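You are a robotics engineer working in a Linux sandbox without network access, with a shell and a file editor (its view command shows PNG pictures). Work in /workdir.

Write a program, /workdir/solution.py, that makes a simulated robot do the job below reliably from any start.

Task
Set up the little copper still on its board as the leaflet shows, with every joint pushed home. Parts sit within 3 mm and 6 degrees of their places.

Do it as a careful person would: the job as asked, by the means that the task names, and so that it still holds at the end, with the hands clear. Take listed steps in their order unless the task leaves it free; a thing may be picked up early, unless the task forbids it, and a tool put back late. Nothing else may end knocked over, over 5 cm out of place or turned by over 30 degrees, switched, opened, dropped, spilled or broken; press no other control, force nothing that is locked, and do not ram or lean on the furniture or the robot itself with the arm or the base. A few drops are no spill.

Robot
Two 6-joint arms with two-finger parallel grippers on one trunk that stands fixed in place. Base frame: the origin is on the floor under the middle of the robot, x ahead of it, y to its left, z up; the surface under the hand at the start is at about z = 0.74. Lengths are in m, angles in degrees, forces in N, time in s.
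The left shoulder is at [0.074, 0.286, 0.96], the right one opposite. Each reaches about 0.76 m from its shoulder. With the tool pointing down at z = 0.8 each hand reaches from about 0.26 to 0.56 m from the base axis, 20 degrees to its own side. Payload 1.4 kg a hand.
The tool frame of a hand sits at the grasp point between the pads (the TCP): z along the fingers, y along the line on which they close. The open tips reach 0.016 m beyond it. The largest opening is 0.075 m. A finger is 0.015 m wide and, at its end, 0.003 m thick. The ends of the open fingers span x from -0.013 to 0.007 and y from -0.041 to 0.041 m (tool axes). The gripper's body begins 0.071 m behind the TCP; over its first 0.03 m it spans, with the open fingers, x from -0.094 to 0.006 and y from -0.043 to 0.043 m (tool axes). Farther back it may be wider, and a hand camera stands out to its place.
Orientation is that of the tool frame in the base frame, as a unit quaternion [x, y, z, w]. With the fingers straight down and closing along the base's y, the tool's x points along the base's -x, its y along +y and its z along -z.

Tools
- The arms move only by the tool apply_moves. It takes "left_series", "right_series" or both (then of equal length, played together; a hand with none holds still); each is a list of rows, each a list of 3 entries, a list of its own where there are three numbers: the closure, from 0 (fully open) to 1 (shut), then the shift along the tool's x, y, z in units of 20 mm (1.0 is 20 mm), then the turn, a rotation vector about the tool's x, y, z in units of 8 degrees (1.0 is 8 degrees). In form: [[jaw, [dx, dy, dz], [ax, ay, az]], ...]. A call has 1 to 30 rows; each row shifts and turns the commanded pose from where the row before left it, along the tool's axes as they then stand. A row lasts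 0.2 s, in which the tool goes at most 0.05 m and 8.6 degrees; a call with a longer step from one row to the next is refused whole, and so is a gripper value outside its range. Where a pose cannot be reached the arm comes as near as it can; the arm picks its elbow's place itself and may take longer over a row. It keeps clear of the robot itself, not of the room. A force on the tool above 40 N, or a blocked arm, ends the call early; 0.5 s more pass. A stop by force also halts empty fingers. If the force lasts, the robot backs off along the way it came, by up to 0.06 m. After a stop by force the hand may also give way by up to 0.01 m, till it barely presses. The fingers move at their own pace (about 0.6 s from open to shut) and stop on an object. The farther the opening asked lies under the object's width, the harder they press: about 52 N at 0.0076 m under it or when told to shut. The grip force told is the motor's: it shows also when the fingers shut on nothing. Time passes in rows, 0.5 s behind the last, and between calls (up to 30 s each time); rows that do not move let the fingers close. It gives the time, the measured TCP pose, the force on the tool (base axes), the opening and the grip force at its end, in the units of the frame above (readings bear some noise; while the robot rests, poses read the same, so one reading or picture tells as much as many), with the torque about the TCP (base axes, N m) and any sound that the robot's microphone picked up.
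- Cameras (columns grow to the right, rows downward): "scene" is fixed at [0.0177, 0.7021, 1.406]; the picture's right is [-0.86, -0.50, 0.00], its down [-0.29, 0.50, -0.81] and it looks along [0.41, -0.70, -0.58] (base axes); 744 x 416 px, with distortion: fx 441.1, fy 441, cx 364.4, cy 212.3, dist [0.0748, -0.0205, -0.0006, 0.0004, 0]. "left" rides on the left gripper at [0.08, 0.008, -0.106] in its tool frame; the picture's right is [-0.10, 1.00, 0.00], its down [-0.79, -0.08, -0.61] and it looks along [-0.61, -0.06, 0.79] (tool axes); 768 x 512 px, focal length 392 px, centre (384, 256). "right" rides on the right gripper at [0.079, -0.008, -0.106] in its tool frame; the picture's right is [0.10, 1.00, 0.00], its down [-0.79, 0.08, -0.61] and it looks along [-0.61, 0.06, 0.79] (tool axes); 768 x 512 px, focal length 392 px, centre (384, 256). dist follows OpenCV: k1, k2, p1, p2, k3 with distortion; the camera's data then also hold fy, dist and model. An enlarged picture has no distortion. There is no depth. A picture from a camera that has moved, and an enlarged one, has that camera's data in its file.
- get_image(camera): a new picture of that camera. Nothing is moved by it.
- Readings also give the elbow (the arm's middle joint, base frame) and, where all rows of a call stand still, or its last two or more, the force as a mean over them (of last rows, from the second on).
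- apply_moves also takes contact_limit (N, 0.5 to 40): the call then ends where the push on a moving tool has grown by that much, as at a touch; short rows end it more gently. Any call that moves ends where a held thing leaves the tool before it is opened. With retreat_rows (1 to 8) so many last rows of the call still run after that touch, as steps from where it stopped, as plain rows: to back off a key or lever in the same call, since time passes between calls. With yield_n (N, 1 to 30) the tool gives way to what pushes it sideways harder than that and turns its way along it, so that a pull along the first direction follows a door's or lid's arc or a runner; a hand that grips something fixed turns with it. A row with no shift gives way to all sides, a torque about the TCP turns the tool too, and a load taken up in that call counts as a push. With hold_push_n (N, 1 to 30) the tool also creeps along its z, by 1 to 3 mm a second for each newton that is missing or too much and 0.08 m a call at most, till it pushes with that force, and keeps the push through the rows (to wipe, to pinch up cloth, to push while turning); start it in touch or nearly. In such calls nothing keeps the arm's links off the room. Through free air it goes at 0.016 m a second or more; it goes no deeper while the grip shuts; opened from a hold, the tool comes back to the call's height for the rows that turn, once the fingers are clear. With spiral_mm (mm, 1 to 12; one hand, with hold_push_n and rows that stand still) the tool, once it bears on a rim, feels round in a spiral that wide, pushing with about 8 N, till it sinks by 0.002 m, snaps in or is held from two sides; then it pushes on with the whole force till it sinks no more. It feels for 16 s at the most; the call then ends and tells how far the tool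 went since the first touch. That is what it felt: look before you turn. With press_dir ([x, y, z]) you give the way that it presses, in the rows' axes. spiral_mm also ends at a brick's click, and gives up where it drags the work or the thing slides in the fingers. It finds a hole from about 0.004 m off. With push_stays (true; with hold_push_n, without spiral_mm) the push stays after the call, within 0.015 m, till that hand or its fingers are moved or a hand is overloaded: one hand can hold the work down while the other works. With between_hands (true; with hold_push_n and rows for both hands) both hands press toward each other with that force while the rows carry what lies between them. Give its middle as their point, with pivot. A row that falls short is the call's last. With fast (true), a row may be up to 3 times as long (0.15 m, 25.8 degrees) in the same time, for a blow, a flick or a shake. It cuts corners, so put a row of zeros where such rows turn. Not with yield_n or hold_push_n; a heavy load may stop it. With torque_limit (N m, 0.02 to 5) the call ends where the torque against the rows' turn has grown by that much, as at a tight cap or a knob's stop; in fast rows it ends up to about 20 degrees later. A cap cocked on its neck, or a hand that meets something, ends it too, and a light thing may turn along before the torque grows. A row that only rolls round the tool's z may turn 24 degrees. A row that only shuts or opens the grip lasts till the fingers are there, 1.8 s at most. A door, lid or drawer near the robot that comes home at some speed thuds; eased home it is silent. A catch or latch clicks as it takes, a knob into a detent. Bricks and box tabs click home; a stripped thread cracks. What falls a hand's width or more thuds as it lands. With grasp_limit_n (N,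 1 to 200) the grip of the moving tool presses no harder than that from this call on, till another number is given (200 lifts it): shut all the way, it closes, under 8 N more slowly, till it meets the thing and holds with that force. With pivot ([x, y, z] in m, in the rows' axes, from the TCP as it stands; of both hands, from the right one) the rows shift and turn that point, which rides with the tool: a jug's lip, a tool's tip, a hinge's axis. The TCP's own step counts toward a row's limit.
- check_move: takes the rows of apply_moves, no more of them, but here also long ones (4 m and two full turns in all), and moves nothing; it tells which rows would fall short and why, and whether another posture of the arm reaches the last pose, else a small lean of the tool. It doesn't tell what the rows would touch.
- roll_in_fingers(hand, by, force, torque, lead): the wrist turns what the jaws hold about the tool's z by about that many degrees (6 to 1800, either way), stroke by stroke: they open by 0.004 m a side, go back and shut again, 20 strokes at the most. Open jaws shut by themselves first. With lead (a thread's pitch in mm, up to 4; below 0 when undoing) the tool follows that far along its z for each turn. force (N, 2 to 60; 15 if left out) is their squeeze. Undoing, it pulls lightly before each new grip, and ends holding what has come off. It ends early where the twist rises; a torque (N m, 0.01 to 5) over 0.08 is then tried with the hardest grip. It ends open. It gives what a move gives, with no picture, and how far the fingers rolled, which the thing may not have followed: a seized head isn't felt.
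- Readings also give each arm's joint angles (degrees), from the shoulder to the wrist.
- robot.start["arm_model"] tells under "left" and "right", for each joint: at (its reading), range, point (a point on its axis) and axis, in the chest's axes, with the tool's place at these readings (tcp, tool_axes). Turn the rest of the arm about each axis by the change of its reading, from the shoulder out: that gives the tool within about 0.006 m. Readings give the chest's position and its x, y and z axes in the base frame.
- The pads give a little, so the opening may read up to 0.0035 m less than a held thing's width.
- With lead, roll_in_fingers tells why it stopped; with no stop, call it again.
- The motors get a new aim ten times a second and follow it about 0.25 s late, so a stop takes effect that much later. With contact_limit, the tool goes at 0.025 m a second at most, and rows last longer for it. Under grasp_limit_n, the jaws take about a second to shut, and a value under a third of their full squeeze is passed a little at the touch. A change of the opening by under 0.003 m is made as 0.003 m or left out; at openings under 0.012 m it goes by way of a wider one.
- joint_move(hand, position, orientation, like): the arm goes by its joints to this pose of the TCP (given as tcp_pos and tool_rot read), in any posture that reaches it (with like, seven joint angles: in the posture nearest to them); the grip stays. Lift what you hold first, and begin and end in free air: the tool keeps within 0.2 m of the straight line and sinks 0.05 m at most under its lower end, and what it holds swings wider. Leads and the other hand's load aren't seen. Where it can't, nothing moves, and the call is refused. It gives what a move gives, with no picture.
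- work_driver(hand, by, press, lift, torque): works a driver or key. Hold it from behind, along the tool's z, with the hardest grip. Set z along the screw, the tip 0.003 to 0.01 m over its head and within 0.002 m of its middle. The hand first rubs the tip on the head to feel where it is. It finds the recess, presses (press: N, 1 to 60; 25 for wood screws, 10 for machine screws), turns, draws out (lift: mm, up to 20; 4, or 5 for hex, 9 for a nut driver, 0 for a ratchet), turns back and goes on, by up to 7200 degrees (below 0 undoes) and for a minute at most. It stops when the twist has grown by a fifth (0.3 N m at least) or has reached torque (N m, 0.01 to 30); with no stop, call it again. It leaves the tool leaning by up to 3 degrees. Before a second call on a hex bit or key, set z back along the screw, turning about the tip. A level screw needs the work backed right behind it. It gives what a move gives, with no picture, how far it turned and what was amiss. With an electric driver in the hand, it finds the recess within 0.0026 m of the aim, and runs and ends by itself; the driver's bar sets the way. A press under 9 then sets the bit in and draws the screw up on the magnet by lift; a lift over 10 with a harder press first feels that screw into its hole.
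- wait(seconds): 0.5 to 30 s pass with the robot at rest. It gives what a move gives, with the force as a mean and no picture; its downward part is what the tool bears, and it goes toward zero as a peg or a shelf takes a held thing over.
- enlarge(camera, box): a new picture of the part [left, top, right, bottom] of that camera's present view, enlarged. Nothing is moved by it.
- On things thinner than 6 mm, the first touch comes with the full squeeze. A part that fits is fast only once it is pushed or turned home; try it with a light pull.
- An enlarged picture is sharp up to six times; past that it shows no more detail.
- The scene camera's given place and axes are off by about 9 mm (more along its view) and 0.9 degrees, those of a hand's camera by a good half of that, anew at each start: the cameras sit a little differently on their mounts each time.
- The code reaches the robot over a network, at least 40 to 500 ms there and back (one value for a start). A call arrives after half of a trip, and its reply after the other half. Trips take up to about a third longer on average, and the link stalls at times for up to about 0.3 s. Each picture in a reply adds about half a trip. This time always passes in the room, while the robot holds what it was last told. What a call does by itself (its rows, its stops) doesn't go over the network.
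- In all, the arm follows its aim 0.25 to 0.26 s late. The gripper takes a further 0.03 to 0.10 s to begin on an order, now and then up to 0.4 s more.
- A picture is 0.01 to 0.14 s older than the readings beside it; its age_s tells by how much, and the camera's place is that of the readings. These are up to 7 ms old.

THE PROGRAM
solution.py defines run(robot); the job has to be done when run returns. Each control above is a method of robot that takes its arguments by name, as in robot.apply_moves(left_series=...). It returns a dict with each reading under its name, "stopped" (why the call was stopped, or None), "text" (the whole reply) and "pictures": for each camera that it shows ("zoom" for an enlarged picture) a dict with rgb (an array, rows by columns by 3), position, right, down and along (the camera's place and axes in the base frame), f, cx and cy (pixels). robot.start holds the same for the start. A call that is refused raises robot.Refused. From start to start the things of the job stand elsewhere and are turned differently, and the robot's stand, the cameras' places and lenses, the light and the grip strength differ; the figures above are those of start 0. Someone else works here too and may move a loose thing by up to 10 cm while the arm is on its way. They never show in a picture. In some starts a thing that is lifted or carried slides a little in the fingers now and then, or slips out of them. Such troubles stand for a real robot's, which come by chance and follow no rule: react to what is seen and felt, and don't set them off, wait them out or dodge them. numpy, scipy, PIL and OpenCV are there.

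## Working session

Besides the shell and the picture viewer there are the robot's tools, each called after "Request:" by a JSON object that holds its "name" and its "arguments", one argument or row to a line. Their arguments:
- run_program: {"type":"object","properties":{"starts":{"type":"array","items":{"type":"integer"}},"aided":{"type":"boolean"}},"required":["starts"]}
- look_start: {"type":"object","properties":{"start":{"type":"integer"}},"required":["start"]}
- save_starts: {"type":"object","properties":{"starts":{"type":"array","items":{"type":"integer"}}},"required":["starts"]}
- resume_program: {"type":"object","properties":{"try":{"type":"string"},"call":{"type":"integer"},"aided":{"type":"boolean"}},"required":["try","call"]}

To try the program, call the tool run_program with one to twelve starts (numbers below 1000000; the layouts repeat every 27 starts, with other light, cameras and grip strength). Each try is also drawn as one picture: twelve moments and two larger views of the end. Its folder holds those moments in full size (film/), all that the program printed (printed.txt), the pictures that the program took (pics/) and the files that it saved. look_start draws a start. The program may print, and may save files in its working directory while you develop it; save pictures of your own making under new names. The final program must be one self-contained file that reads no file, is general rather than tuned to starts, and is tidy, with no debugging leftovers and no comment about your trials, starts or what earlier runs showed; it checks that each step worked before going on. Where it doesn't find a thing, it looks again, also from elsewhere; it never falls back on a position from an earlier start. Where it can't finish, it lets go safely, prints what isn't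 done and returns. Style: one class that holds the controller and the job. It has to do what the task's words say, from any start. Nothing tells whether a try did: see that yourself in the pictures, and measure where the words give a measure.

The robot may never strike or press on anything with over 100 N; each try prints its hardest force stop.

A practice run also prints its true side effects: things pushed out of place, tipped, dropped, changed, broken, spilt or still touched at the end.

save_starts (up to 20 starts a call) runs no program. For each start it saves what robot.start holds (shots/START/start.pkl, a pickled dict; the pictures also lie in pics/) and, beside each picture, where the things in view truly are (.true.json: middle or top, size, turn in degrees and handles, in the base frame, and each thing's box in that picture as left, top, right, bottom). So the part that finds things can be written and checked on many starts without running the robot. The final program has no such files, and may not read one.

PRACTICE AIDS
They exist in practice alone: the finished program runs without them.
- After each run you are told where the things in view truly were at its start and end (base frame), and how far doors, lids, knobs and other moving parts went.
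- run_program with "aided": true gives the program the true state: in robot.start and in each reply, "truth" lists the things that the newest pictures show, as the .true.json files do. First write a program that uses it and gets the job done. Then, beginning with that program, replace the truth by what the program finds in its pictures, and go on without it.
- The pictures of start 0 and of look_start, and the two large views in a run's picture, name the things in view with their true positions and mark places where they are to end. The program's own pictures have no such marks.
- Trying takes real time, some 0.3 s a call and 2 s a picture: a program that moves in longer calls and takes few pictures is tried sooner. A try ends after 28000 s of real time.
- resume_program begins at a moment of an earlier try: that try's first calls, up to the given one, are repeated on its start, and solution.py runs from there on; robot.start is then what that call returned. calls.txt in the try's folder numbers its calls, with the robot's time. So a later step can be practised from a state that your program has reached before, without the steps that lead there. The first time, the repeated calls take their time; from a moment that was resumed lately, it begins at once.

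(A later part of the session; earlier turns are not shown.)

```bash
cd /workdir && cat src/10_head.py src/20_shapes.py src/30_geom.py
```

```text
"""Sets up the copper still on its board, in the order of the leaflet.

The arms' readings are only roughly right, so the work is guided by sight: shape models
of the parts are fitted to the edges in the pictures, together with the cameras' poses.
One hand holds a part while the other hand's camera watches it being lined up.
"""
from functools import lru_cache
from types import SimpleNamespace as Rec

import cv2
import numpy as np
from scipy.spatial import ConvexHull
from scipy.spatial.transform import Rotation

MM = 0.001
DEG = np.pi / 180
TABLE_Z = 0.74
UP = np.array([0.0, 0.0, 1.0])

# Shapes, in mm, with the origin under the middle of the foot. A lathe is (centre, outline as
# radius and height, rounding of its edges); a box is (low corner, high corner, rounding).
SHAPES = {
    "board": [
        ("box", (-128, -62, 0), (128, 62, 18), 2.0),
        ("lathe", (-64, 0), [(52.0, 17), (52.0, 23), (49.5, 23), (48.0, 21.5), (48.0, 17)], 0.3),
        ("lathe", (-64, 0), [(26.0, 17), (26.0, 23), (24.0, 23), (23.0, 22.0), (23.0, 17)], 0.3),
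        ("lathe", (68, 0), [(20.0, 17), (20.0, 23), (18.0, 23), (17.0, 22.0), (17.0, 17)], 0.3),
        ("lathe", (30, 0), [(0, 17), (4.5, 17), (4.5, 26), (2.5, 28), (0, 28)], 0.3),
        ("lathe", (106, 0), [(0, 17), (4.5, 17), (4.5, 26), (2.5, 28), (0, 28)], 0.3)],
    "burner": [
        ("lathe", (0, 0), [(0, 0), (21, 0), (22, 1), (22, 18), (17, 22), (7, 23), (7, 29), (3, 29), (3, 35), (0, 35)], 0.3)],
    "cup": [
        ("lathe", (0, 0), [(0, 0), (15, 0), (16, 1), (16, 10), (19.6, 39.5), (20, 40), (20, 42), (16.5, 42), (16.5, 40), (13, 4), (0, 4)], 0.3)],
    "furnace": [
        ("lathe", (0, 0), [(44, 0), (46, 0), (47, 1), (47, 47), (51, 47), (51, 52), (45.5, 52), (44, 50.5)], 0.5)],
    "stand": [
        ("box", (-46, -29, 54), (46, 29, 64), 0.7),
        ("box", (-46, -29, 0), (-30, 29, 54), 0.7),
        ("box", (30, -29, 0), (46, 29, 54), 0.7),
        ("hole", (0, 0), [(20.5, 54), (22, 54), (22, 64), (20.5, 64)], 0.2)],
    "boiler": [
        ("lathe", (0, 0), [(0, 0), (41.5, 0), (43.2, 1.7), (43.2, 8), (49, 8), (49, 11), (52.5, 20), (55, 30), (54, 39), (49, 48), (39, 57), (28, 63), (28, 76), (26.0, 76), (25, 75), (25, 64), (21, 64), (21, 60), (48, 40), (40, 4), (0, 4)], 0.4)],
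    "tub": [
        ("lathe", (0, 0), [(0, 0), (18.5, 0), (20, 1.5), (20, 7), (37, 7), (37, 73), (39, 73), (39, 77), (34, 77), (34, 11), (0, 11)], 0.4)],
    "sieve": [
        ("lathe", (0, 0), [(0, 0), (23, 0), (24, 1), (24, 4), (4, 4), (4, 18), (7, 18), (7, 32), (0, 32)], 0.4)],
    "worm": [
        ("lathe", (0, 0), [(0, 0), (17.5, 0), (17.5, 12), (0, 12)], 0.4),
        ("coil", (0, 0), [(13.5, 16), (21.2, 16), (21.2, 65), (13.5, 65)], 3.5),
        ("lathe", (0, 0), [(0, 68), (10.5, 68), (10.5, 82), (8, 82), (6.5, 80.5), (6.5, 72), (0, 72)], 0.4)],
    "dome": [
        ("lathe", (0, 0), [(21, 0), (23.5, 0), (24.7, 1.2), (24.7, 8), (30, 8), (30, 11), (27, 11), (30, 18), (31, 25), (29.5, 32), (24, 40), (16, 46), (10.5, 49), (10.5, 61), (8, 61), (6.5, 59.5), (6.5, 49), (0, 49), (0, 45), (21, 30)], 0.4)],
    "neck": [
        ("lathe", (-66, 0), [(0, 21), (5, 21), (6, 22), (6, 33), (0, 33)], 0.3),
        ("lathe", (66, 0), [(0, 0), (5, 0), (6, 1), (6, 12), (0, 12)], 0.3),
        ("tube", [(-66, 33), (-66, 43), (-64.5, 49), (-60, 53), (-53, 53.5), (56, 36), (62, 33), (65.3, 28), (66, 22), (66, 12)], 6.0),
        ("lathe", (-48, 0), [(0, 54), (7, 54), (7, 73), (5, 73), (3.8, 71.8), (3.8, 60), (0, 60)], 0.3)],
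    "thermometer": [
        ("lathe", (0, 0), [(0, 0), (2.7, 0), (3.5, 0.8), (3.5, 14), (15, 14), (15, 24), (0, 24)], 0.4)],
    "pipe holder": [
        ("box", (-84, -22, 0), (84, 22, 18), 0.7),
        ("box", (-84, -22, 18), (-48, 22, 39), 0.7)],
    "block": [
        ("box", (-18, -18, 0), (18, 18, 18), 0.7),
        ("hole", (0, 0), [(4.5, 4), (6, 4), (6, 18), (4.5, 18)], 0.2)],
    "leaflet": [
        ("hull", [(x, y, z) for x in (-210, 210) for y, z in ((-96, 2), (-93, 0), (68, 263), (65, 265))], 0.0)],
    "palm": [
        ("box", (-96, -44, -85), (6, 44, -59), 0.0),
        ("box", (-94, -16, -104), (-70, 16, -85), 0.0),
        ("lathe", (-44, 0), [(0, -196), (30, -196), (30, -85), (0, -85)], 0.0)],
    "lens": [
        ("box", (-15, -12, -127), (75, 12, -115), 0.0),
        ("box", (68, -22, -131), (97, 22, -102), 0.0)],
}

# A finger, in the tool's axes with its pad at y = 0: cross-sections as (z, x back, x front, y inner, y outer).
FINGER = [(16, -9.0, 5.0, 0.0, 3.0), (-2, -22.0, 5.5, 0.3, 7.0), (-22, -40.0, 6.0, 1.0, 13.0),
          (-36, -60.0, 6.0, 1.5, 19.0), (-46, -97.0, 6.0, 2.0, 24.0), (-59, -98.0, 6.0, 2.0, 26.0)]
for _name, _sign in (("finger+", 1), ("finger-", -1)):
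    SHAPES[_name] = [("hull", [(x, _sign * y, s[0]) for s in pair for x in s[1:3] for y in s[3:5]], 0.0)
                     for pair in zip(FINGER, FINGER[1:])]


# ---------------------------------------------------------------- poses

def norm(v):
    return np.linalg.norm(v, axis=-1)


def unit(v):
    return v / (np.linalg.norm(v, axis=-1, keepdims=True) + 1e-12)


def dot(a, b):
    return np.einsum("...i,...i->...", a, b)


def turn(vector):
    return Rotation.from_rotvec(vector).as_matrix()


def rotvec(matrix):
    return Rotation.from_matrix(matrix).as_rotvec()


def rot(axis, angle):
    """Rotation matrices about axis 0, 1 or 2, for one angle or an array of them."""
    angle = np.asarray(angle, float)
    out = np.zeros(angle.shape + (3, 3))
    a, b = (axis + 1) % 3, (axis + 2) % 3
    out[..., axis, axis] = 1
    out[..., a, a] = out[..., b, b] = np.cos(angle)
    out[..., b, a] = np.sin(angle)
    out[..., a, b] = -np.sin(angle)
    return out


def pose(rotation=np.eye(3), position=(0.0, 0.0, 0.0)):
    rotation, position = np.asarray(rotation, float), np.asarray(position, float)
    out = np.zeros(np.broadcast_shapes(rotation.shape[:-2], position.shape[:-1]) + (4, 4))
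    out[..., :3, :3], out[..., :3, 3], out[..., 3, 3] = rotation, position, 1
    return out


def inverse(frame):
    back = np.swapaxes(frame[..., :3, :3], -1, -2)
    return pose(back, -np.einsum("...ij,...j->...i", back, frame[..., :3, 3]))


def apply(frame, points):
    return points @ np.swapaxes(frame[..., :3, :3], -1, -2) + frame[..., None, :3, 3]


def shifted(frame, offset):
    return pose(frame[..., :3, :3], frame[..., :3, 3] + offset)


def nudged(frame, step):
    """The frame shifted and turned about its own origin, along the base's axes."""
    return pose(turn(step[3:]) @ frame[:3, :3], frame[:3, 3] + step[:3])


def difference(frame, other):
    """The step by which nudged() takes other to frame."""
    return np.r_[frame[:3, 3] - other[:3, 3], rotvec(frame[:3, :3] @ other[:3, :3].T)]


def swing(a, b):
    """The smallest rotation that takes direction a to direction b."""
    axis = np.cross(a, b)
    return turn(unit(axis if norm(axis) > 1e-9 else np.roll(a, 1)) * np.arctan2(norm(axis), a @ b))


def standing(x, y, yaw=0.0, height=0.0):
    return pose(rot(2, yaw), (x, y, TABLE_Z + height))


def yaw_of(frame):
    return np.arctan2(frame[..., 1, 0], frame[..., 0, 0])


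def lean_of(frame):
    return np.arccos(np.clip(frame[..., 2, 2], -1, 1))


def wrap(angle):
    return (angle + np.pi) % (2 * np.pi) - np.pi


# ---------------------------------------------------------------- shapes

def lathe_edges(centre, outline, rounding, kind, spacing):
    """Edge samples of a turned piece: its circular edges, and circles that carry its contour."""
    creases, contours = [], []
    corner = np.array(outline, float)
    side = np.roll(corner, -1, 0) - corner
    normal = unit(np.c_[side[:, 1], -side[:, 0]])
    for i, (r, z) in enumerate(corner):
        if kind == "hole" and r > corner[:, 0].min() + 0.5:
            continue
        before, after = normal[i - 1], normal[i]
        if r > 0:
            bend = np.arctan2(before[0] * after[1] - before[1] * after[0], before @ after)
            radius = rounding if bend > 0 else 0.0
            middle = (r, z) - radius * (before + after) / (1 + before @ after)
            phi = np.linspace(0, 2 * np.pi, max(12, int(2 * np.pi * r / spacing)), endpoint=False)
            out = np.c_[np.cos(phi), np.sin(phi), 0 * phi]
            lift = lambda v: v[0] * out + v[1] * UP
            inner = 0.0 if kind == "coil" else np.clip(abs(bend) / DEG / 60 - 0.4, 0, 1) * (1.0 if bend > 0 else 0.5)
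            creases.append(np.c_[lift(middle) + (*centre, 0), np.cross(UP, out), lift(before), lift(after),
                                 np.tile([radius, 2 * np.pi * r / len(phi), inner, bend > 0], (len(phi), 1))])
        if after[0] > 0.05 and kind != "hole":
            count = max(1, int(norm(side[i]) / spacing + 0.5))
            for k in range(count):
                r_k, z_k = corner[i] + side[i] * (k + 0.5) / count
                contours.append([*centre, z_k, *UP, r_k, *after, norm(side[i]) / count])
    return creases, contours


def hull_edges(hull, rounding, spacing):
    creases = []
    for i, (face, others) in enumerate(zip(hull.simplices, hull.neighbors)):
        for k, j in enumerate(others):
            before, after = hull.equations[i, :3], hull.equations[j, :3]
            if j > i and before @ after < 0.9999:
                a, b = hull.points[np.delete(face, k)]
                count = max(1, int(norm(b - a) / spacing))
                along = a + np.outer((np.arange(count) + 0.5) / count, b - a)
                inner = 0.5 * (before @ after < 0.8) / (1 + rounding)
                creases.append(np.c_[along - rounding * (before + after) / (1 + before @ after), np.tile(
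                    [*unit(b - a), *before, *after, rounding, norm(b - a) / count, inner, 1], (count, 1))])
    return creases


@lru_cache(None)
def lathe_field(outline):
    """Signed distance to a turned piece, over radius and height, in cells of 0.25 mm."""
    corner = np.array(outline, float)
    low = corner[:, 1].min() - 4
    mask = np.zeros((int(4 * (corner[:, 1].max() + 4 - low)), int(4 * (corner[:, 0].max() + 4))), np.uint8)
    cv2.fillPoly(mask, [np.int32(np.round((corner - (0, low)) * 64))], 1, shift=4)
    field = [cv2.distanceTransform(m, cv2.DIST_L2, cv2.DIST_MASK_PRECISE) for m in (1 - mask, mask)]
    return low, (field[0] - field[1] + mask) / 4


def piece_distance(piece, p):
    if piece[0] == "hull":
        return (p @ piece[1][:, :3].T + piece[1][:, 3]).max(-1)
    if piece[0] == "tube":
        line = np.array([(x, 0, z) for x, z in piece[1]])
        best = np.inf
        for a, b in zip(line, line[1:]):
            along = np.clip((p - a) @ (b - a) / ((b - a) @ (b - a)), 0, 1)
            best = np.minimum(best, norm(p - a - along[..., None] * (b - a)))
        return best - piece[2]
    r = np.hypot(p[..., 0] - piece[1][0], p[..., 1] - piece[1][1])
    if piece[0] == "hole":
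        return np.maximum(r - piece[2][0][0], piece[2][0][1] - 1 - p[..., 2])
    low, field = lathe_field(tuple(piece[2]))
    row, column = (p[..., 2] - low) * 4, r * 4
    row_in, column_in = np.clip(row, 0, field.shape[0] - 1), np.minimum(column, field.shape[1] - 1)
    return field[(row_in + 0.5).astype(int), (column_in + 0.5).astype(int)] + np.hypot(row - row_in, column - column_in) / 4


def distance(shape, points):
    """Signed distance (m) of points, given in the shape's own frame, from its surface."""
    best = np.inf
    for piece in shape.pieces:
        d = piece_distance(piece, points / MM)
        best = np.maximum(best, -d) if piece[0] == "hole" else np.minimum(best, d)
    return best * MM


def build_shape(spec):
    pieces, found = [], []
    for piece in spec:
        kind, contours, corners = piece[0], [], None
        if kind == "box":
            corners = [(x, y, z) for x, y, z in np.stack(np.meshgrid(*zip(piece[1], piece[2])), -1).reshape(-1, 3)]
        if kind in ("box", "hull"):
            hull = ConvexHull(np.array(corners or piece[1], float))
            creases = hull_edges(hull, piece[-1], max(2.5, np.ptp(hull.points, axis=0).max() / 60))
            piece = ("hull", np.unique(hull.equations.round(6), axis=0))
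        elif kind == "tube":
            line, creases = np.array([(x, 0, z) for x, z in piece[1]]), []
            for a, b in zip(line, line[1:]):
                count = max(1, int(norm(b - a) / 2.5))
                contours += [[*(a + (b - a) * (k + 0.5) / count), *unit(b - a), piece[2], 1, 0, norm(b - a) / count]
                             for k in range(count)]
        else:
            widest = max(r for r, _ in piece[2])
            creases, contours = lathe_edges(*piece[1:], kind, float(np.clip(widest / 12, 1.5, 4)))
        pieces.append(piece)
        found.append((np.vstack(creases or [np.zeros((0, 16))]), np.reshape(contours, (-1, 10)), 0.15 if kind == "coil" else 1.0))
    creases, contours = [], []
    for i, (crease, contour, trust) in enumerate(found):
        edge = crease[:, :3] + crease[:, 12:13] * unit(crease[:, 6:9] + crease[:, 9:12])
        bare = np.ones(len(crease), bool)
        for j, other in enumerate(pieces):
            if j != i and other[0] != "hole" and pieces[i][0] != "hole":
                bare &= piece_distance(other, edge) > 0.4
        creases.append(np.c_[crease[bare], np.full(bare.sum(), trust)])
        contours.append(np.c_[contour, np.full(len(contour), trust)])
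    creases, contours = np.vstack(creases), np.vstack(contours)
    creases[:, [0, 1, 2, 12, 13]] *= MM
    contours[:, [0, 1, 2, 6, 9]] *= MM
    skin = creases[:, :3] + creases[:, 12:13] * unit(creases[:, 6:9] + creases[:, 9:12])
    phi = np.linspace(0, 2 * np.pi, 16, endpoint=False)[:, None, None]
    across = unit(np.cross(contours[:, 3:6], (0, 1, 0)))
    hoops = contours[:, :3] + contours[:, 6:7] * (np.cos(phi) * across + np.sin(phi) * (0, 1, 0))
    skin = np.vstack([skin, hoops.reshape(-1, 3)])
    low, high = skin.min(0), skin.max(0)
    coarse = skin[np.unique(np.round(skin / (7 * MM)), axis=0, return_index=True)[1]]
    return Rec(pieces=pieces, creases=creases, contours=contours, skin=skin, coarse=coarse, low=low, high=high,
               middle=(low + high) / 2, radius=norm(skin - (low + high) / 2).max())


@lru_cache(None)
def shape_of(name):
    return build_shape(SHAPES[name])


def outline_of(shape, eye):
    """The edges that a shape offers to an eye in its own frame, hidden ones included.

    Gives points, normals across the edge, lengths as seen (0 for no edge), trust, and which are contours.
    """
    c = shape.creases
    ray = unit(eye - c[:, :3])
    across = np.cross(c[:, 3:6], ray)
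    seen = norm(across) * c[:, 13]
    outward = unit(c[:, 6:9] + c[:, 9:12])
    across = unit(across) * np.sign(dot(across, outward) + 1e-12)[:, None]
    front1, front2 = dot(c[:, 6:9], ray), dot(c[:, 9:12], ray)
    rim = ((front1 > 0) != (front2 > 0)) & (c[:, 15] > 0)
    trust = np.where(rim, 1.0, c[:, 14] * ((front1 > 0) & (front2 > 0))) * c[:, 16]
    points = [c[:, :3] + c[:, 12:13] * np.where(rim[:, None], across, outward)]
    normals, lengths, trusts, rims = [across], [seen * (trust > 0)], [trust], [rim]
    c = shape.contours
    axis, to_eye = c[:, 3:6], eye - c[:, :3]
    height = dot(to_eye, axis)
    flat = to_eye - height[:, None] * axis
    cos = (c[:, 6] - c[:, 8] / c[:, 7] * height) / (norm(flat) + 1e-12)
    for sign in (1, -1):
        out = cos[:, None] * unit(flat) + sign * np.sqrt(np.clip(1 - cos ** 2, 0, 1))[:, None] * np.cross(axis, unit(flat))
        points.append(c[:, :3] + c[:, 6:7] * out)
        normals.append(c[:, 7:8] * out + c[:, 8:9] * axis)
        slope = c[:, 7:8] * axis - c[:, 8:9] * out
        lengths.append(c[:, 9] * (abs(cos) < 1) * np.maximum(norm(np.cross(slope, unit(to_eye))), 0.3))
        trusts.append(c[:, 10])
        rims.append(np.ones(len(c), bool))
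    return np.vstack(points), np.vstack(normals), np.concatenate(lengths), np.concatenate(trusts), np.concatenate(rims)


def blocked(shape, frame, points, eye, margin):
    """Which of the lines of sight from the points to the eye run through the shape."""
    back = inverse(frame)
    points, eye = apply(back, points), apply(back, eye[None])[0]
    ray, reach = unit(eye - points), norm(eye - points)
    ray = np.where(abs(ray) < 1e-9, 1e-9, ray)
    pad = max(margin, 0) + MM
    ends = np.stack([(shape.low - pad - points) / ray, (shape.high + pad - points) / ray])
    at, stop = np.maximum(ends.min(0).max(1), MM), np.minimum(ends.max(0).min(1), reach)
    hit = np.zeros(len(points), bool)
    todo = np.flatnonzero(at < stop)
    while len(todo):
        steps = at[todo, None] + np.arange(6) * 1.2 * MM
        d = distance(shape, points[todo, None] + steps[..., None] * ray[todo, None]) - margin
        hit[todo] = d.min(1) < 0
        at[todo] = steps[:, -1] + np.maximum(d[:, -1] * 0.7, 1.2 * MM)
        todo = todo[~hit[todo] & (at[todo] < stop[todo])]
    return hit
```

```bash
cd /workdir && cat src/40_vision.py src/50_arm.py
```

```text
# ---------------------------------------------------------------- pictures

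def body(frame, shift=None, lean=None, height=None, yaw=None):
    """A pose that a fit may change, with how far it is likely off; it is fixed if nothing is given."""
    spread = None if shift is None else np.array([shift, shift, height or shift, lean, lean, yaw or lean])
    return Rec(pose=frame.copy(), mean=frame.copy(), spread=spread, cov=None)


def camera_pose(picture):
    axes = np.column_stack([picture["right"], picture["down"], picture["along"]])
    return pose(Rotation.from_matrix(axes).as_matrix(), picture["position"])


def make_view(picture, camera, hidden=None):
    """A picture made ready for fitting; camera is the body that holds its pose."""
    rgb, f, cx, cy = np.asarray(picture["rgb"]), picture["f"], picture["cx"] - 0.5, picture["cy"] - 0.5
    if picture.get("dist") is not None:
        lens = np.array([[f, 0, cx], [0, picture.get("fy", f), cy], [0, 0, 1]])
        plain = np.array([[f, 0, cx], [0, f, cy], [0, 0, 1]])
        maps = cv2.initUndistortRectifyMap(lens, np.asarray(picture["dist"], float), None, plain, rgb.shape[1::-1], cv2.CV_32F)
        rgb = cv2.remap(rgb, *maps, cv2.INTER_CUBIC, borderMode=cv2.BORDER_REPLICATE)
    image = cv2.GaussianBlur(rgb.astype(np.float32), (0, 0), 0.7)
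    red, green, blue = cv2.split(cv2.GaussianBlur(image, (0, 0), 0.6))
    bluish = np.minimum((blue - red) / (blue + red + 30), 1.6 * (green - red) / (green + red + 30))
    table = bluish > 0.15
    usual, bright = (np.median(bluish[table]), np.median(blue[table])) if table.mean() > 0.02 else (0.3, 130.0)
    table = np.clip((bluish / usual - 0.25) / 0.3, 0, 1) * np.clip((blue / bright - 0.25) / 0.15, 0, 1)
    return Rec(rgb=rgb, image=image, table=table.astype(np.float32), f=f, centre=np.array([cx, cy]), camera=camera,
               size=np.array(rgb.shape[1::-1]), hidden=hidden, grain=None)


def project(view, points):
    local = apply(inverse(view.camera.pose), points)
    return view.centre + view.f * local[..., :2] / np.maximum(local[..., 2:], 1e-4), local[..., 2]


def sight(view, pixels):
    """Directions, in the base frame, of the lines of sight through pixels."""
    rays = np.c_[(np.reshape(pixels, (-1, 2)) - view.centre) / view.f, np.ones(np.size(pixels) // 2)]
    return unit(rays @ view.camera.pose[:3, :3].T)


def on_level(view, pixels, height):
    rays, eye = sight(view, pixels), view.camera.pose[:3, 3]
    return eye + rays * ((height - eye[2]) / np.minimum(rays[:, 2], -1e-3))[:, None]


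def in_picture(view, pixels, depth, border=3):
    inside = (depth > 0.02) & (pixels >= border).all(-1) & (pixels < view.size - border - 1).all(-1)
    if view.hidden is not None:
        at = np.clip(pixels, 0, view.size - 1).astype(int)
        inside &= view.hidden[at[..., 1], at[..., 0]] == 0
    return inside


def visible_edges(view, name, frame, others=()):
    """The model edges of a thing that the view shows; others are (shape, pose, margin) that may hide them."""
    shape, eye = shape_of(name), view.camera.pose[:3, 3]
    points, normals, lengths, trust, rim = outline_of(shape, apply(inverse(frame), eye[None])[0])
    world = apply(frame, points)
    keep = np.flatnonzero((lengths > 0) & in_picture(view, *project(view, world)))
    start = world[keep] + 0.3 * MM * rim[keep, None] * (normals[keep] @ frame[:3, :3].T)
    for other, place, margin in [(shape, frame, -0.25 * MM), *others]:
        middle = apply(place, other.middle[None])[0]
        if len(keep) and (norm(np.cross(middle - eye, unit(start - eye))) < other.radius + margin).any():
            free = ~blocked(other, place, start, eye, margin)
            keep, start = keep[free], start[free]
    return Rec(name=name, index=keep, points=points[keep], normals=normals[keep], lengths=lengths[keep],
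               trust=trust[keep], rim=rim[keep])


def edges_in_view(view, edges, frame):
    """Pixels, normals in the picture and lengths in pixels of model edges."""
    world = apply(frame, edges.points)
    pixels, depth = project(view, world)
    normal = unit((edges.normals @ frame[:3, :3].T @ view.camera.pose[:3, :3])[:, :2])
    return pixels, normal, edges.lengths * view.f / np.maximum(depth, 0.02)


def pick(image, pixels):
    flat = pixels.reshape(len(pixels), -1, 2).astype(np.float32)
    out = cv2.remap(image, flat, None, cv2.INTER_LINEAR, borderMode=cv2.BORDER_REPLICATE)
    return out.reshape(pixels.shape[:-1] + image.shape[2:])


def find_edges(view, pixels, normal, rim, reach):
    """Looks across each model edge for the picture's edge: its offset in pixels and how clear it is."""
    half = int(np.ceil(2.5 * reach)) + 3
    across = np.arange(-half, half + 1.0)
    tangent = normal[:, ::-1] * (1, -1)
    grid = (pixels[:, None, None] + across[:, None, None] * normal[:, None, None]
            + np.array([-2.0, 0.0, 2.0])[:, None] * tangent[:, None, None])
    strip = pick(view.image, grid)
    line = strip.mean(2)
    step = norm(line[:, 2:] - line[:, :-2])
    askew = norm(strip[:, 1:-1, 2] - strip[:, 1:-1, 0]) / 2
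    floor = 4 + 0.045 * norm(line[:, 1:-1])
    clear = np.clip(step ** 2 - 3 * askew ** 2, 0, None) / (step ** 2 + floor ** 2)
    table = pick(view.table, grid[:, :, 1])
    inner, outer = table[:, :-4], table[:, 4:]
    clear = clear[:, 1:-1] * np.where(rim[:, None], (1 - 0.85 * inner) * (1 + 0.7 * np.clip(outer - inner, 0, 1)), 1 - 0.7 * inner * outer)
    left, middle, right = step[:, :-2], step[:, 1:-1], step[:, 2:]
    offset = across[2:-2] + np.clip(0.5 * (left - right) / np.minimum(left - 2 * middle + right, -1e-6), -0.5, 0.5)
    merit = clear * ((middle >= left) & (middle > right)) * np.exp(-0.5 * (offset / reach) ** 2)
    best = (merit * (middle / (middle.max(1, keepdims=True) + 1e-6)) ** 0.3).argmax(1)
    rows = np.arange(len(best))
    return offset[rows, best], np.minimum(clear[rows, best], 1.3) * (merit[rows, best] > 0)


def grain_of(view, blur):
    """The direction of the picture's edges at doubled angle, and its table share, both blurred."""
    if view.grain is None:
        gx, gy = (cv2.Sobel(view.image, cv2.CV_32F, *order) / 4 for order in ((1, 0), (0, 1)))
        xx, yy, xy = dot(gx, gx), dot(gy, gy), dot(gx, gy)
        scale = xx + yy + (6 + 0.06 * norm(view.image)) ** 2
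        view.grain = {0: np.dstack([(xx - yy) / scale, 2 * xy / scale, view.table]).astype(np.float32)}
    if blur not in view.grain:
        view.grain[blur] = cv2.GaussianBlur(view.grain[0], (0, 0), blur)
        view.grain[blur][..., :2] *= max(1.0, blur / 1.3)
    return view.grain[blur]


def match_scores(view, pixels, normal, weight, rim, shifts, blur):
    """How well model edges lie on the picture's edges, for each shift of them."""
    grain = grain_of(view, blur)
    at = pixels[None] + shifts[:, None]
    here = pick(grain, at)
    score = here[..., 0] * (normal[:, 0] ** 2 - normal[:, 1] ** 2) + here[..., 1] * 2 * normal[:, 0] * normal[:, 1]
    aside = (1.5 + blur) * normal[rim]
    if rim.any():
        inner, outer = (pick(grain, at[:, rim] + sign * aside)[..., 2] for sign in (-1, 1))
        score[:, rim] += 0.5 * outer * (1 - inner) - 0.5 * inner
    inside = (at >= 0).all(-1) & (at < view.size).all(-1)
    return (score * inside) @ weight / (weight.sum() + 1e-9)


def best_shift(view, pixels, normal, weight, rim, reach, blur=1):
    """The shift within reach (pixels) that lays model edges best on the picture's, and its score."""
    every = max(1, len(pixels) // 350)
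    edges = [a[::every] for a in (pixels, normal, weight, rim)]
    best, score = np.zeros(2), 0.0
    for blur in sorted({blur, min(blur, 2), 1}, reverse=True):
        span = np.arange(-int(reach / blur + 1), int(reach / blur + 1) + 1) * float(blur)
        shifts = np.stack(np.meshgrid(span, span), -1).reshape(-1, 2)
        shifts = shifts[norm(shifts) <= reach + blur]
        scores = np.concatenate([match_scores(view, *edges, best + shifts[i:i + 2000], blur) for i in range(0, len(shifts), 2000)])
        k = (scores - 0.03 * (norm(shifts) / (reach + blur)) ** 2).argmax()
        best, score, reach = best + shifts[k], scores[k], 1.5 * blur
    return best, score


def edge_rows(view, edges, frame, reach):
    """One equation for each edge found: its slope in the base frame, its offset and its weight."""
    pixels, normal, length = edges_in_view(view, edges, frame)
    offset, clear = find_edges(view, pixels, normal, edges.rim, reach)
    world = apply(frame, edges.points)
    depth = np.maximum(project(view, world)[1], 0.02)
    slope = np.c_[normal * view.f, -dot(normal, pixels - view.centre)] / depth[:, None] @ view.camera.pose[:3, :3].T
    noise = np.hypot(0.35, 0.12 * MM * view.f / depth)
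    share = np.minimum(length / 6, 1) * edges.trust
    return Rec(world=world, slope=slope, offset=offset, noise=noise, share=share, clear=clear,
               weight=share * clear / noise ** 2 / 6)


def fit(views, things, obstacles=lambda view: (), reaches=(4, 3, 2, 1.5, 1.2, 1.0), only=None):
    """Moves the free bodies of views and things till the model edges lie on the pictures' edges.

    things maps names to bodies. Gives, for each view's number and name, the length (pixels)
    of edge that should show and the share of it that was found in its place.
    """
    free = [b for b in {id(b): b for b in [v.camera for v in views] + list(things.values())}.values() if b.spread is not None]
    slot = {id(b): 6 * i for i, b in enumerate(free)}
    shown, support = {}, {}
    for count, reach in enumerate(reaches):
        rows = []
        for k, view in enumerate(views):
            if count in (0, len(reaches) // 2):
                extra = list(obstacles(view))
                for name in things:
                    if only is None or only(view, name):
                        others = [(shape_of(n), b.pose, 0.2 * MM) for n, b in things.items() if n != name]
                        shown[k, name] = visible_edges(view, name, things[name].pose, others + extra)
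            for name, thing in things.items():
                if (k, name) in shown and len(shown[k, name].index) > 3:
                    row = edge_rows(view, shown[k, name], thing.pose, reach)
                    row.key, row.jacobian = (k, name), np.zeros((len(row.offset), 6 * len(free)))
                    for b, sign in ((thing, 1), (view.camera, -1)):
                        if id(b) in slot:
                            row.jacobian[:, slot[id(b)]:slot[id(b)] + 6] += sign * np.c_[
                                row.slope, np.cross(row.world - b.pose[:3, 3], row.slope)]
                    rows.append(row)
        prior = np.concatenate([b.spread for b in free] + [[]]) ** -2.0
        pull = np.concatenate([difference(b.mean, b.pose) for b in free] + [[]])
        step = np.zeros(6 * len(free))
        for _ in range(3):
            matrix, vector = np.diag(prior), prior * pull
            for row in rows:
                miss = (row.offset - row.jacobian @ step) / np.maximum(0.6 * reach, 1.3 * row.noise)
                weight = row.weight / (1 + miss ** 2) ** 2
                matrix = matrix + row.jacobian.T @ (row.jacobian * weight[:, None])
                vector = vector + row.jacobian.T @ (weight * row.offset)
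            step = np.linalg.solve(matrix, vector)
        for b in free:
            b.pose = nudged(b.pose, step[slot[id(b)]:slot[id(b)] + 6])
    cov = np.linalg.inv(matrix)
    for b in free:
        b.cov = cov[slot[id(b)]:slot[id(b)] + 6, slot[id(b)]:slot[id(b)] + 6]
    for row in rows:
        hit = (abs(row.offset - row.jacobian @ step) < 0.4 + 1.5 * row.noise) * np.minimum(row.clear * 2, 1)
        support[row.key] = (6 * row.share.sum(), row.share @ hit / row.share.sum())
    return Rec(support=support, cov=cov, slot=slot)


# ---------------------------------------------------------------- arms

SIDE = {"left": 1, "right": -1}
OTHER = {"left": "right", "right": "left"}
JOINT_LOW = np.array([-148, -88, 2, -88, 2, -118]) * DEG
JOINT_HIGH = np.array([173, 118, 175, 88, 178, 118]) * DEG
UPPER_ARM, FOREARM, ELBOW_SET = 0.264, np.hypot(0.245, 0.06), np.arctan2(0.06, 0.245)
WRIST_LINK = 0.074
WRIST_TO_TCP = np.array([0.044, 0.0, 0.1663])
TOOL_AHEAD = np.array([[0.0, 0, 1], [0, 1, 0], [-1, 0, 0]])
FULL_OPENING = 0.075


def arm_foot(hand):
    return np.array([0.06, 0.3 * SIDE[hand], 0.96])


def bearing(hand, point):
    """Direction and distance of a point, in plan, from the foot of an arm."""
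    offset = np.asarray(point)[..., :2] - arm_foot(hand)[:2]
    return np.arctan2(offset[..., 1], offset[..., 0]), norm(offset)


def tool_axes(heading, tilt, roll=0.0):
    """The tool leaning by tilt from straight down, its fingers toward heading."""
    return rot(2, heading) @ rot(1, np.pi / 2 - tilt) @ TOOL_AHEAD @ rot(2, roll)


def forward(hand, q):
    """The tool's pose, and the places of shoulder, elbow, forearm end and wrist, for joint angles q."""
    side = SIDE[hand]
    plane = rot(2, -side * q[..., 0])
    fore = q[..., 1] + q[..., 2] - ELBOW_SET
    pitch = q[..., 1] + q[..., 2] + q[..., 3] - np.pi / 2
    joints = [arm_foot(hand) + 0.02 * plane[..., 0]]
    for length, angle in ((UPPER_ARM, q[..., 1]), (FOREARM, fore), (WRIST_LINK, pitch + np.pi / 2)):
        joints.append(joints[-1] + length * (np.sin(angle)[..., None] * plane[..., 0] + np.cos(angle)[..., None] * UP))
    axes = plane @ rot(1, pitch) @ rot(2, side * (q[..., 4] - np.pi / 2)) @ rot(0, -side * q[..., 5]) @ TOOL_AHEAD
    return pose(axes, joints[-1] + axes @ WRIST_TO_TCP), np.stack(joints, -2)


def backward(hand, tool):
    """Joint angles for tool poses, and the room (radians) left to the nearest limit; below 0 is out of reach."""
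    side = SIDE[hand]
    wrist = tool[..., :3, 3] - tool[..., :3, :3] @ WRIST_TO_TCP - arm_foot(hand)
    heading = np.arctan2(wrist[..., 1], wrist[..., 0])
    a = rot(2, -heading) @ tool[..., :3, :3] @ TOOL_AHEAD.T
    pitch = wrap(np.arctan2(-a[..., 2, 0], a[..., 0, 0]) - np.pi / 2) + np.pi / 2
    sway, roll = np.arcsin(np.clip(a[..., 1, 0], -1, 1)), np.arctan2(-a[..., 1, 2], a[..., 1, 1])
    x = norm(wrist[..., :2]) - 0.02 - WRIST_LINK * np.cos(pitch)
    z = wrist[..., 2] + WRIST_LINK * np.sin(pitch)
    cos = (x * x + z * z - UPPER_ARM ** 2 - FOREARM ** 2) / (2 * UPPER_ARM * FOREARM)
    bend = np.arccos(np.clip(cos, -1, 1))
    upper = np.arctan2(x, z) - np.arctan2(FOREARM * np.sin(bend), UPPER_ARM + FOREARM * np.cos(bend))
    elbow = bend + ELBOW_SET
    q = np.stack([-side * heading, upper, elbow, pitch - upper - elbow + np.pi / 2, np.pi / 2 + side * sway, -side * roll], -1)
    room = np.minimum(q - JOINT_LOW, JOINT_HIGH - q).min(-1)
    room = np.minimum(room, np.minimum(bend / 3, (70 * DEG - abs(sway))))
    room = np.minimum(room, (norm(wrist[..., :2]) - 0.05) * 5)
    return q, np.where(abs(cos) < 1, room, -1.0)


def hand_pieces(tool, opening):
    """The hand as (shape name, pose) pairs."""
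    return [("finger+", tool @ pose(position=(0, opening / 2, 0))), ("finger-", tool @ pose(position=(0, -opening / 2, 0))),
            ("palm", tool), ("lens", tool)]


def hand_mask(view, mount, opening, margin):
    """The pixels of a hand camera's view that its own hand covers."""
    mask = np.zeros(view.size[::-1], np.uint8)
    for name, frame in hand_pieces(inverse(mount), opening)[:3]:
        for piece in SHAPES[name][:1 if name == "palm" else None]:
            corners = np.array(piece[1] if piece[0] == "hull" else [
                (x, y, z) for x in (-96, 6) for y in (-64, 64) for z in (-85, -60)], float)
            local = apply(frame, corners * MM)
            pixels = view.centre + view.f * local[:, :2] / np.maximum(local[:, 2:], 0.01)
            cv2.fillConvexPoly(mask, cv2.convexHull(np.int32(np.clip(pixels, -9000, 9000))), 1)
    return np.uint8(cv2.distanceTransform(1 - mask, cv2.DIST_L2, 3) <= margin * view.f / 0.11)
```

```bash
cd /workdir && cat dev/common.py dev/build.py dev/kin0.py dev/collect.py dev/t_scene.py
```

```text
import sys,json,glob,time,pickle; sys.path.insert(0,'/workdir/dev')
import numpy as np,cv2
import build
from truth import truth
S=build.load()
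np.set_printoptions(precision=2,suppress=True,linewidth=170)
NAMES={'still board':'board','spirit burner':'burner','iron furnace':'furnace','copper boiler':'boiler','herb sieve':'sieve','copper dome':'dome','tasting cup':'cup','tub stand':'stand','cooling tub':'tub','copper worm':'worm','swan neck':'neck','thermometer':'thermometer','pipe holder':'pipe holder','thermometer holder':'block','leaflet':'leaflet'}
def pic(f):
    d=json.load(open(f[:-4]+'.json'));d['rgb']=cv2.imread(f)[...,::-1].copy();return d
def true_poses(s):
    out={}
    for n,t in truth(s).items():
        if n in NAMES and NAMES[n] in S.SHAPES:
            a=np.radians(t['yaw']);M=S.standing(*t['centre'][:2],a,t['foot_top_z'][0]-.74)
            if n=='swan neck': M=M@S.pose(position=(-.0005,0,0))
            out[NAMES[n]]=M
    return out
def draw(view,things,obst=(),scale=1,crop=None,gamma=1):
    im=cv2.resize(view.rgb[...,::-1],None,fx=scale,fy=scale,interpolation=cv2.INTER_CUBIC).copy()
    if gamma!=1: im=(255*(im/255.)**gamma).astype(np.uint8)
    for n,b in things.items():
        e=S.visible_edges(view,n,b.pose,[(S.shape_of(m),c.pose,2e-4) for m,c in things.items() if m!=n]+list(obst))
        if len(e.index)==0: continue
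        px,nm,l=S.edges_in_view(view,e,b.pose)
        for p,r in zip((px+.5)*scale-.5,e.rim):
            cv2.circle(im,tuple(np.round(p*16).astype(int)),14,(0,255,0) if r else (255,0,255),-1,cv2.LINE_AA,4)
    return im
def tile(ims,cols,out):
    w=max(i.shape[1] for i in ims);h=max(i.shape[0] for i in ims)
    W=np.zeros((h*((len(ims)+cols-1)//cols),w*cols,3),np.uint8)
    for k,i in enumerate(ims): W[k//cols*h:k//cols*h+i.shape[0],k%cols*w:k%cols*w+i.shape[1]]=i
    cv2.imwrite(out,W)
def aim_camera(view,things,reach,blur):
    E=[S.visible_edges(view,n,b.pose) for n,b in things.items()]
    P=[S.edges_in_view(view,e,things[e.name].pose)+(e.trust,e.rim) for e in E if len(e.index)]
    px,nm,l,tr,rim=[np.concatenate(a) for a in zip(*P)]
    sh,sc=S.best_shift(view,px,nm,l*tr,rim,reach,blur)
    c=px.mean(0);view.camera.pose[:3,:3]=S.swing(S.sight(view,c+sh)[0],S.sight(view,c)[0])@view.camera.pose[:3,:3]
    return sh,sc
import glob,sys,re
def source(debug=True,extra=None,upto='99'):
    out=''
    for f in sorted(glob.glob('/workdir/src/*.py')):
        if f.split('/')[-1][:2]<=upto: out+=open(f).read()
    if not debug:
        out=re.sub(r'(?ms)^[ ]*#DBG<\n.*?#DBG>\n','',out)
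        out=''.join(l for l in out.splitlines(True) if not l.rstrip().endswith('#DBG'))
    if extra: out+='\n'+open(extra).read()
    return out
def load(upto='99',extra=None):
    import importlib.util
    import os
    p=f'/tmp/sol_{os.getpid()}.py';open(p,'w').write(source(True,extra,upto))
    sp=importlib.util.spec_from_file_location('sol',p);m=importlib.util.module_from_spec(sp);sp.loader.exec_module(m);return m
if __name__=='__main__':
    a=sys.argv[1:]
    open('/workdir/solution.py','w').write(source('final' not in a,next((x for x in a if x.endswith('.py')),None)))
import numpy as np
from scipy.spatial.transform import Rotation as Rot
SIDE={"left":1,"right":-1}
R0=np.array([[0,0,1.],[0,1,0],[-1,0,0]])
LO=np.radians([-148,-88,2,-88,2,-118.]);HI=np.radians([173,118,175,88,178,118.])
def rot(ax,a): return Rot.from_euler(ax,a,degrees=True).as_matrix()
def T(R=np.eye(3),p=(0,0,0)):
    M=np.eye(4);M[:3,:3]=R;M[:3,3]=p;return M
def tool(p,az=0,tilt=0,roll=0):
    return T(rot('z',az)@rot('y',90-tilt)@R0@rot('z',roll),p)
def ik(h,M):
    s=SIDE[h];R=M[:3,:3];W=M[:3,3]-.1663*R[:,2]-.044*R[:,0]-[.06,.3*s,.96]
    a=np.arctan2(W[1],W[0]);A=rot('z',-np.degrees(a))@R@R0.T
    ph,y,r=Rot.from_matrix(A).as_euler('YZX')
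    if ph<-np.pi/2: ph+=2*np.pi
    x=np.hypot(W[0],W[1])-.02-.074*np.cos(ph);z=W[2]+.074*np.sin(ph)
    L1,L2=.264,np.hypot(.245,.06);d=np.hypot(x,z)
    c=(d*d-L1*L1-L2*L2)/(2*L1*L2)
    if abs(c)>1: return None
    e=np.arccos(c);q2=np.arctan2(x,z)-np.arctan2(L2*np.sin(e),L1+L2*c)
    q3=e+np.arctan2(.06,.245);q4=ph-q2-(q3-np.pi/2)
    q=np.array([-s*a,q2,q3,q4,np.pi/2+s*y,-s*r])
    return q if (q>LO).all() and (q<HI).all() else None
def read(r,h): return T(Rot.from_quat(r[h+"_tool_rot"]).as_matrix(),r[h+"_tcp_pos"])
class Arm:
    def __init__(s,robot,h):
        s.r=robot;s.h=h;s.cmd=read(robot.start,h);s.jaw=0;s.last=robot.start
    def jm(s,M):
        s.last=s.r.joint_move(hand=s.h,position=list(M[:3,3]),orientation=list(Rot.from_matrix(M[:3,:3]).as_quat()));s.cmd=M.copy();return s.last
    def rows(s,M,step=.02,ang=6):
        d=M[:3,3]-s.cmd[:3,3];w=Rot.from_matrix(s.cmd[:3,:3].T@M[:3,:3]).as_rotvec()
        n=int(max(1,np.ceil(np.linalg.norm(d)/step),np.ceil(np.degrees(np.linalg.norm(w))/ang)))
        out=[];R=s.cmd[:3,:3]
        for i in range(n):
            out.append([s.jaw,list(R.T@d/n/.02),list(np.degrees(w)/n/8)]);R=R@Rot.from_rotvec(w/n).as_matrix()
        return out
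    def go(s,M,step=.02,ang=6,**k):
        rows=s.rows(M,step,ang)
        for i in range(0,len(rows),30):
            s.last=s.r.apply_moves(**{s.h+"_series":rows[i:i+30]},**k)
            if s.last["stopped"]: s.cmd=read(s.last,s.h);return s.last
        s.cmd=M.copy();return s.last
    def up(s,dz,**k):
        M=s.cmd.copy();M[2,3]+=dz;return s.go(M,**k)
    def grip(s,j,**k):
        s.jaw=j;s.last=s.r.apply_moves(**{s.h+"_series":[[j,[0,0,0],[0,0,0]]]*3},**k);return s.last
NAMES={'still board':'board','spirit burner':'burner','iron furnace':'furnace','copper boiler':'boiler','herb sieve':'sieve','copper dome':'dome','tasting cup':'cup','tub stand':'stand','cooling tub':'tub','copper worm':'worm','swan neck':'neck','thermometer':'thermometer','pipe holder':'pipe holder','thermometer holder':'block'}
def run(robot):
    import pickle
    rd=lambda r,h: pose(Rotation.from_quat(r[h+"_tool_rot"]).as_matrix(),r[h+"_tcp_pos"])
    things={}
    for t in robot.start["truth"]:
        if t["name"] in NAMES: things[NAMES[t["name"]]]=body(standing(*t["centre"][:2],t["yaw"]*DEG,t["foot_top_z"][0]-.74))
    rng=np.random.default_rng(int(1e4*abs(things["board"].pose[0,3])))
    out=[]
    def jm(h,M): return robot.joint_move(hand=h,position=list(M[:3,3]),orientation=list(Rotation.from_matrix(M[:3,:3]).as_quat()))
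    for h,s in SIDE.items():
        mount=inverse(rd(robot.start,h))@camera_pose(robot.start["pictures"][h])
        jm(OTHER[h],pose(tool_axes(-s*40*DEG,20*DEG),(.3,-s*.5,1.0)))
        names=[n for n,b in things.items() if s*b.pose[1,3]>-.05 and n not in("block","pipe holder")]+["board"]
        for k in range(22):
            n=names[k%len(names)];c=apply(things[n].pose,shape_of(n).middle[None])[0]
            for tries in range(3000):
                az=bearing(h,c)[0]+rng.uniform(-1,1);R=tool_axes(az,rng.uniform(-25,55)*DEG,rng.uniform(-.4,.4))
                ray=R@mount[:3,:3]@unit(np.array([rng.uniform(-.3,.3),rng.uniform(-.45,-.2),1]))
                eye=c-ray*rng.uniform(.2,.42);M=pose(R,eye-R@mount[:3,3])
                q,room=backward(h,M)
                if room>.1 and M[2,3]>.9 and eye[2]>.91 and M[0,3]<.5 and eye[0]>.22 and M[0,3]>.24 and s*M[1,3]>-.15 and abs(q[0])<1.2: break
            else: continue
            try: jm(h,M)
            except robot.Refused as e: continue
            r=robot.apply_moves(**{h+"_series":[[0,[0,0,0],[0,0,0]]]*3})
            p=robot.get_image(camera=h)["pictures"][h]
            cam=body(camera_pose(p),.01,.05);v=make_view(p,cam);v.hidden=hand_mask(v,mount,.075,.004)
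            E=[visible_edges(v,m,b.pose) for m,b in things.items()]
            P=[edges_in_view(v,e,things[e.name].pose)+(e.trust,e.rim) for e in E if len(e.index)]
            px,nm,l,tr,rim=[np.concatenate(a) for a in zip(*P)]
            sh,sc=best_shift(v,px,nm,l*tr,rim,50,4)
            u=project(v,c[None])[0][0]+sh;rad=max(43,1.15*v.f*shape_of(n).radius/norm(c-eye))
            z=robot.enlarge(camera=h,box=[int(x) for x in np.clip([u[0]-rad,u[1]-rad,u[0]+rad,u[1]+rad],0,[768,512,768,512])])["pictures"]["zoom"]
            out.append(dict(hand=h,name=n,tool=rd(r,h),q=r[h+"_joint angles"],force=r[h+"_contact_force"],pic=p,zoom=z,mount=mount))
    pickle.dump((out,{n:b.pose for n,b in things.items()}),open("data.pkl","wb"))
from common import *
def scene_set(s):
    fs=sorted(glob.glob(f'/workdir/runs/005_start{s}/pics/*zoom.png'))
    p=pic(glob.glob(f'/workdir/runs/005_start{s}/pics/003_scene.png')[0])
    cam=S.body(S.camera_pose(p),.015,.02)
    v0=S.make_view(p,cam);views=[S.make_view(pic(f),cam) for f in fs]
    things={n:S.body(M) for n,M in true_poses(s).items()}
    print(aim_camera(v0,things,15,2))
    S.fit([v0],things)
    for n,b in things.items():
        things[n]=S.body(b.pose,.0004,1e-5,1e-5 if n!='neck' else 5e-4,.006)
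    S.fit(views,things,reaches=(6,5,4,3,2,2))
    r=S.fit(views,things,reaches=(2,2,1.5,1.5))
    return v0,views,things,r
if __name__=='__main__':
    s=int(sys.argv[1]);t=time.time()
    v0,views,things,r=scene_set(s);print(time.time()-t,S.difference(v0.camera.pose,v0.camera.mean)*1000)
    for n,b in things.items(): print(n,S.difference(b.pose,b.mean)*1000,np.array([v[1] for k,v in r.support.items() if k[1]==n]))
    tile([draw(v,things,scale=1.2)[:,197:696] for v in views[:12]],4,'/workdir/pics/tmp.png')
```

View /workdir/start0/pics/000_scene.png

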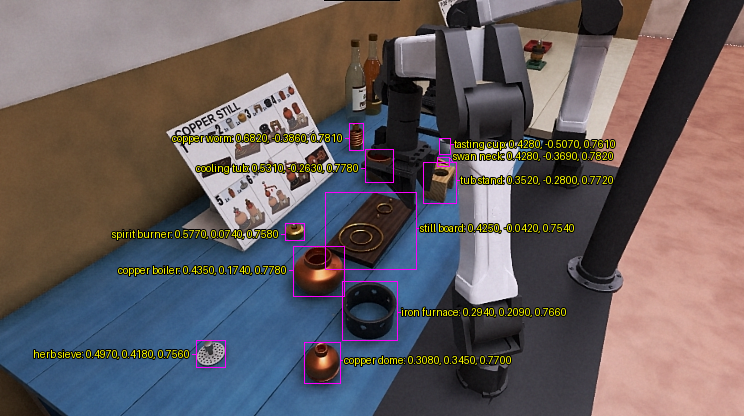

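```bash
cd /workdir && cat dev/sheet.py && cat shots/0/pics/000_scene.true.json | head -c 3500; ls runs/007_start9/pics | head -50; ls runs/005_start0/pics
```

```text
import sys
from PIL import Image, ImageDraw
def sheet(files,out,cols=3,crop=None,scale=1.0):
    ims=[Image.open(f).convert('RGB') for f in files]
    if crop: ims=[im.crop(crop) for im in ims]
    if scale!=1: ims=[im.resize((int(im.width*scale),int(im.height*scale)),Image.LANCZOS) for im in ims]
    w=max(i.width for i in ims);h=max(i.height for i in ims)
    W=Image.new('RGB',(w*cols,h*((len(ims)+cols-1)//cols)))
    for i,im in enumerate(ims):
        W.paste(im,((i%cols)*w,(i//cols)*h)); ImageDraw.Draw(W).text(((i%cols)*w+2,(i//cols)*h+2),files[i].split('/')[-1][:-4],fill=(255,255,0))
    W.save(out)
if __name__=='__main__':
    sheet(sys.argv[4:],sys.argv[1],int(sys.argv[2]),None,float(sys.argv[3]))
{"time_s": 0.0, "things": [{"name": "still board", "centre": [0.425, -0.042, 0.754], "size": [0.256, 0.124, 0.028], "yaw": -87.0, "tilt": 0, "foot_top_z": [0.74, 0.768], "box": [325, 192, 416, 269]}, {"name": "spirit burner", "centre": [0.577, 0.074, 0.758], "size": [0.044, 0.044, 0.035], "yaw": -38.0, "tilt": 0, "foot_top_z": [0.74, 0.775], "box": [285, 223, 304, 240]}, {"name": "iron furnace", "centre": [0.294, 0.209, 0.766], "size": [0.102, 0.102, 0.052], "yaw": -163.0, "tilt": 0, "foot_top_z": [0.74, 0.792], "box": [342, 281, 397, 340]}, {"name": "copper boiler", "centre": [0.435, 0.174, 0.778], "size": [0.11, 0.11, 0.076], "yaw": -177.0, "tilt": 0, "foot_top_z": [0.74, 0.816], "box": [293, 246, 344, 296]}, {"name": "herb sieve", "centre": [0.497, 0.418, 0.756], "size": [0.048, 0.048, 0.032], "yaw": -96.0, "tilt": 0, "foot_top_z": [0.74, 0.772], "box": [196, 340, 225, 367]}, {"name": "copper dome", "centre":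 [0.308, 0.345, 0.77], "size": [0.062, 0.062, 0.061], "yaw": 59.0, "tilt": 0, "foot_top_z": [0.74, 0.801], "box": [304, 342, 340, 383]}, {"name": "tasting cup", "centre": [0.428, -0.507, 0.761], "size": [0.04, 0.04, 0.042], "yaw": 16.0, "tilt": 0, "foot_top_z": [0.74, 0.782], "box": [439, 138, 450, 154]}, {"name": "tub stand", "centre": [0.352, -0.28, 0.772], "size": [0.092, 0.058, 0.064], "yaw": 95.0, "tilt": 0, "foot_top_z": [0.74, 0.804], "box": [423, 162, 456, 203]}, {"name": "cooling tub", "centre": [0.531, -0.263, 0.778], "size": [0.078, 0.078, 0.077], "yaw": 37.0, "tilt": 0, "foot_top_z": [0.74, 0.817], "box": [365, 149, 393, 182]}, {"name": "copper worm", "centre": [0.682, -0.386, 0.781], "size": [0.045, 0.043, 0.082], "yaw": -95.0, "tilt": 0, "foot_top_z": [0.74, 0.822], "box": [349, 123, 363, 150]}, {"name": "swan neck", "centre": [0.428, -0.369, 0.782], "size": [0.145, 0.014, 0.073], "yaw": 178.0, "tilt": 0, "foot_top_z": [0.746, 0.819], "box": [437, 157, 449, 166]}, {"name": "thermometer", "centre": [0.274, -0.452, 0.752], "size": [0.03, 0.03, 0.024], "yaw": 17.0, "tilt": 0, "foot_top_z": [0.74, 0.764]}, {"name": "pipe holder", "centre": [0.429, -0.369, 0.759], "size": [0.168, 0.044, 0.039], "yaw": 178.0, "tilt": 0, "foot_top_z": [0.74, 0.779]}, {"name": "thermometer holder", "centre": [0.33, -0.475, 0.749], "size": [0.036, 0.036, 0.018], "yaw": -90.0, "tilt": 0, "foot_top_z": [0.74, 0.758]}]}000_left.json
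000_left.png
000_right.json
000_right.png
000_scene.json
000_scene.png
013_left.json
013_left.png
017_zoom.json
017_zoom.png
020_zoom.json
020_zoom.png
036_left.json
036_left.png
040_zoom.json
040_zoom.png
043_zoom.json
043_zoom.png
059_left.json
059_left.png
062_zoom.json
062_zoom.png
066_zoom.json
066_zoom.png
082_left.json
082_left.png
085_zoom.json
085_zoom.png
089_zoom.json
089_zoom.png
104_left.json
104_left.png
107_zoom.json
107_zoom.png
111_zoom.json
111_zoom.png
130_right.json
130_right.png
133_zoom.json
133_zoom.png
136_zoom.json
136_zoom.png
150_right.json
150_right.png
153_zoom.json
153_zoom.png
157_zoom.json
157_zoom.png
171_right.json
171_right.png
000_left.json
000_left.png
000_right.json
000_right.png
000_scene.json
000_scene.png
003_scene.json
003_scene.png
004_zoom.json
004_zoom.png
005_zoom.json
005_zoom.png
006_zoom.json
006_zoom.png
007_zoom.json
007_zoom.png
008_zoom.json
008_zoom.png
009_zoom.json
009_zoom.png
010_zoom.json
010_zoom.png
011_zoom.json
011_zoom.png
012_zoom.json
012_zoom.png
013_zoom.json
013_zoom.png
014_zoom.json
014_zoom.png
015_zoom.json
015_zoom.png
016_zoom.json
016_zoom.png
```

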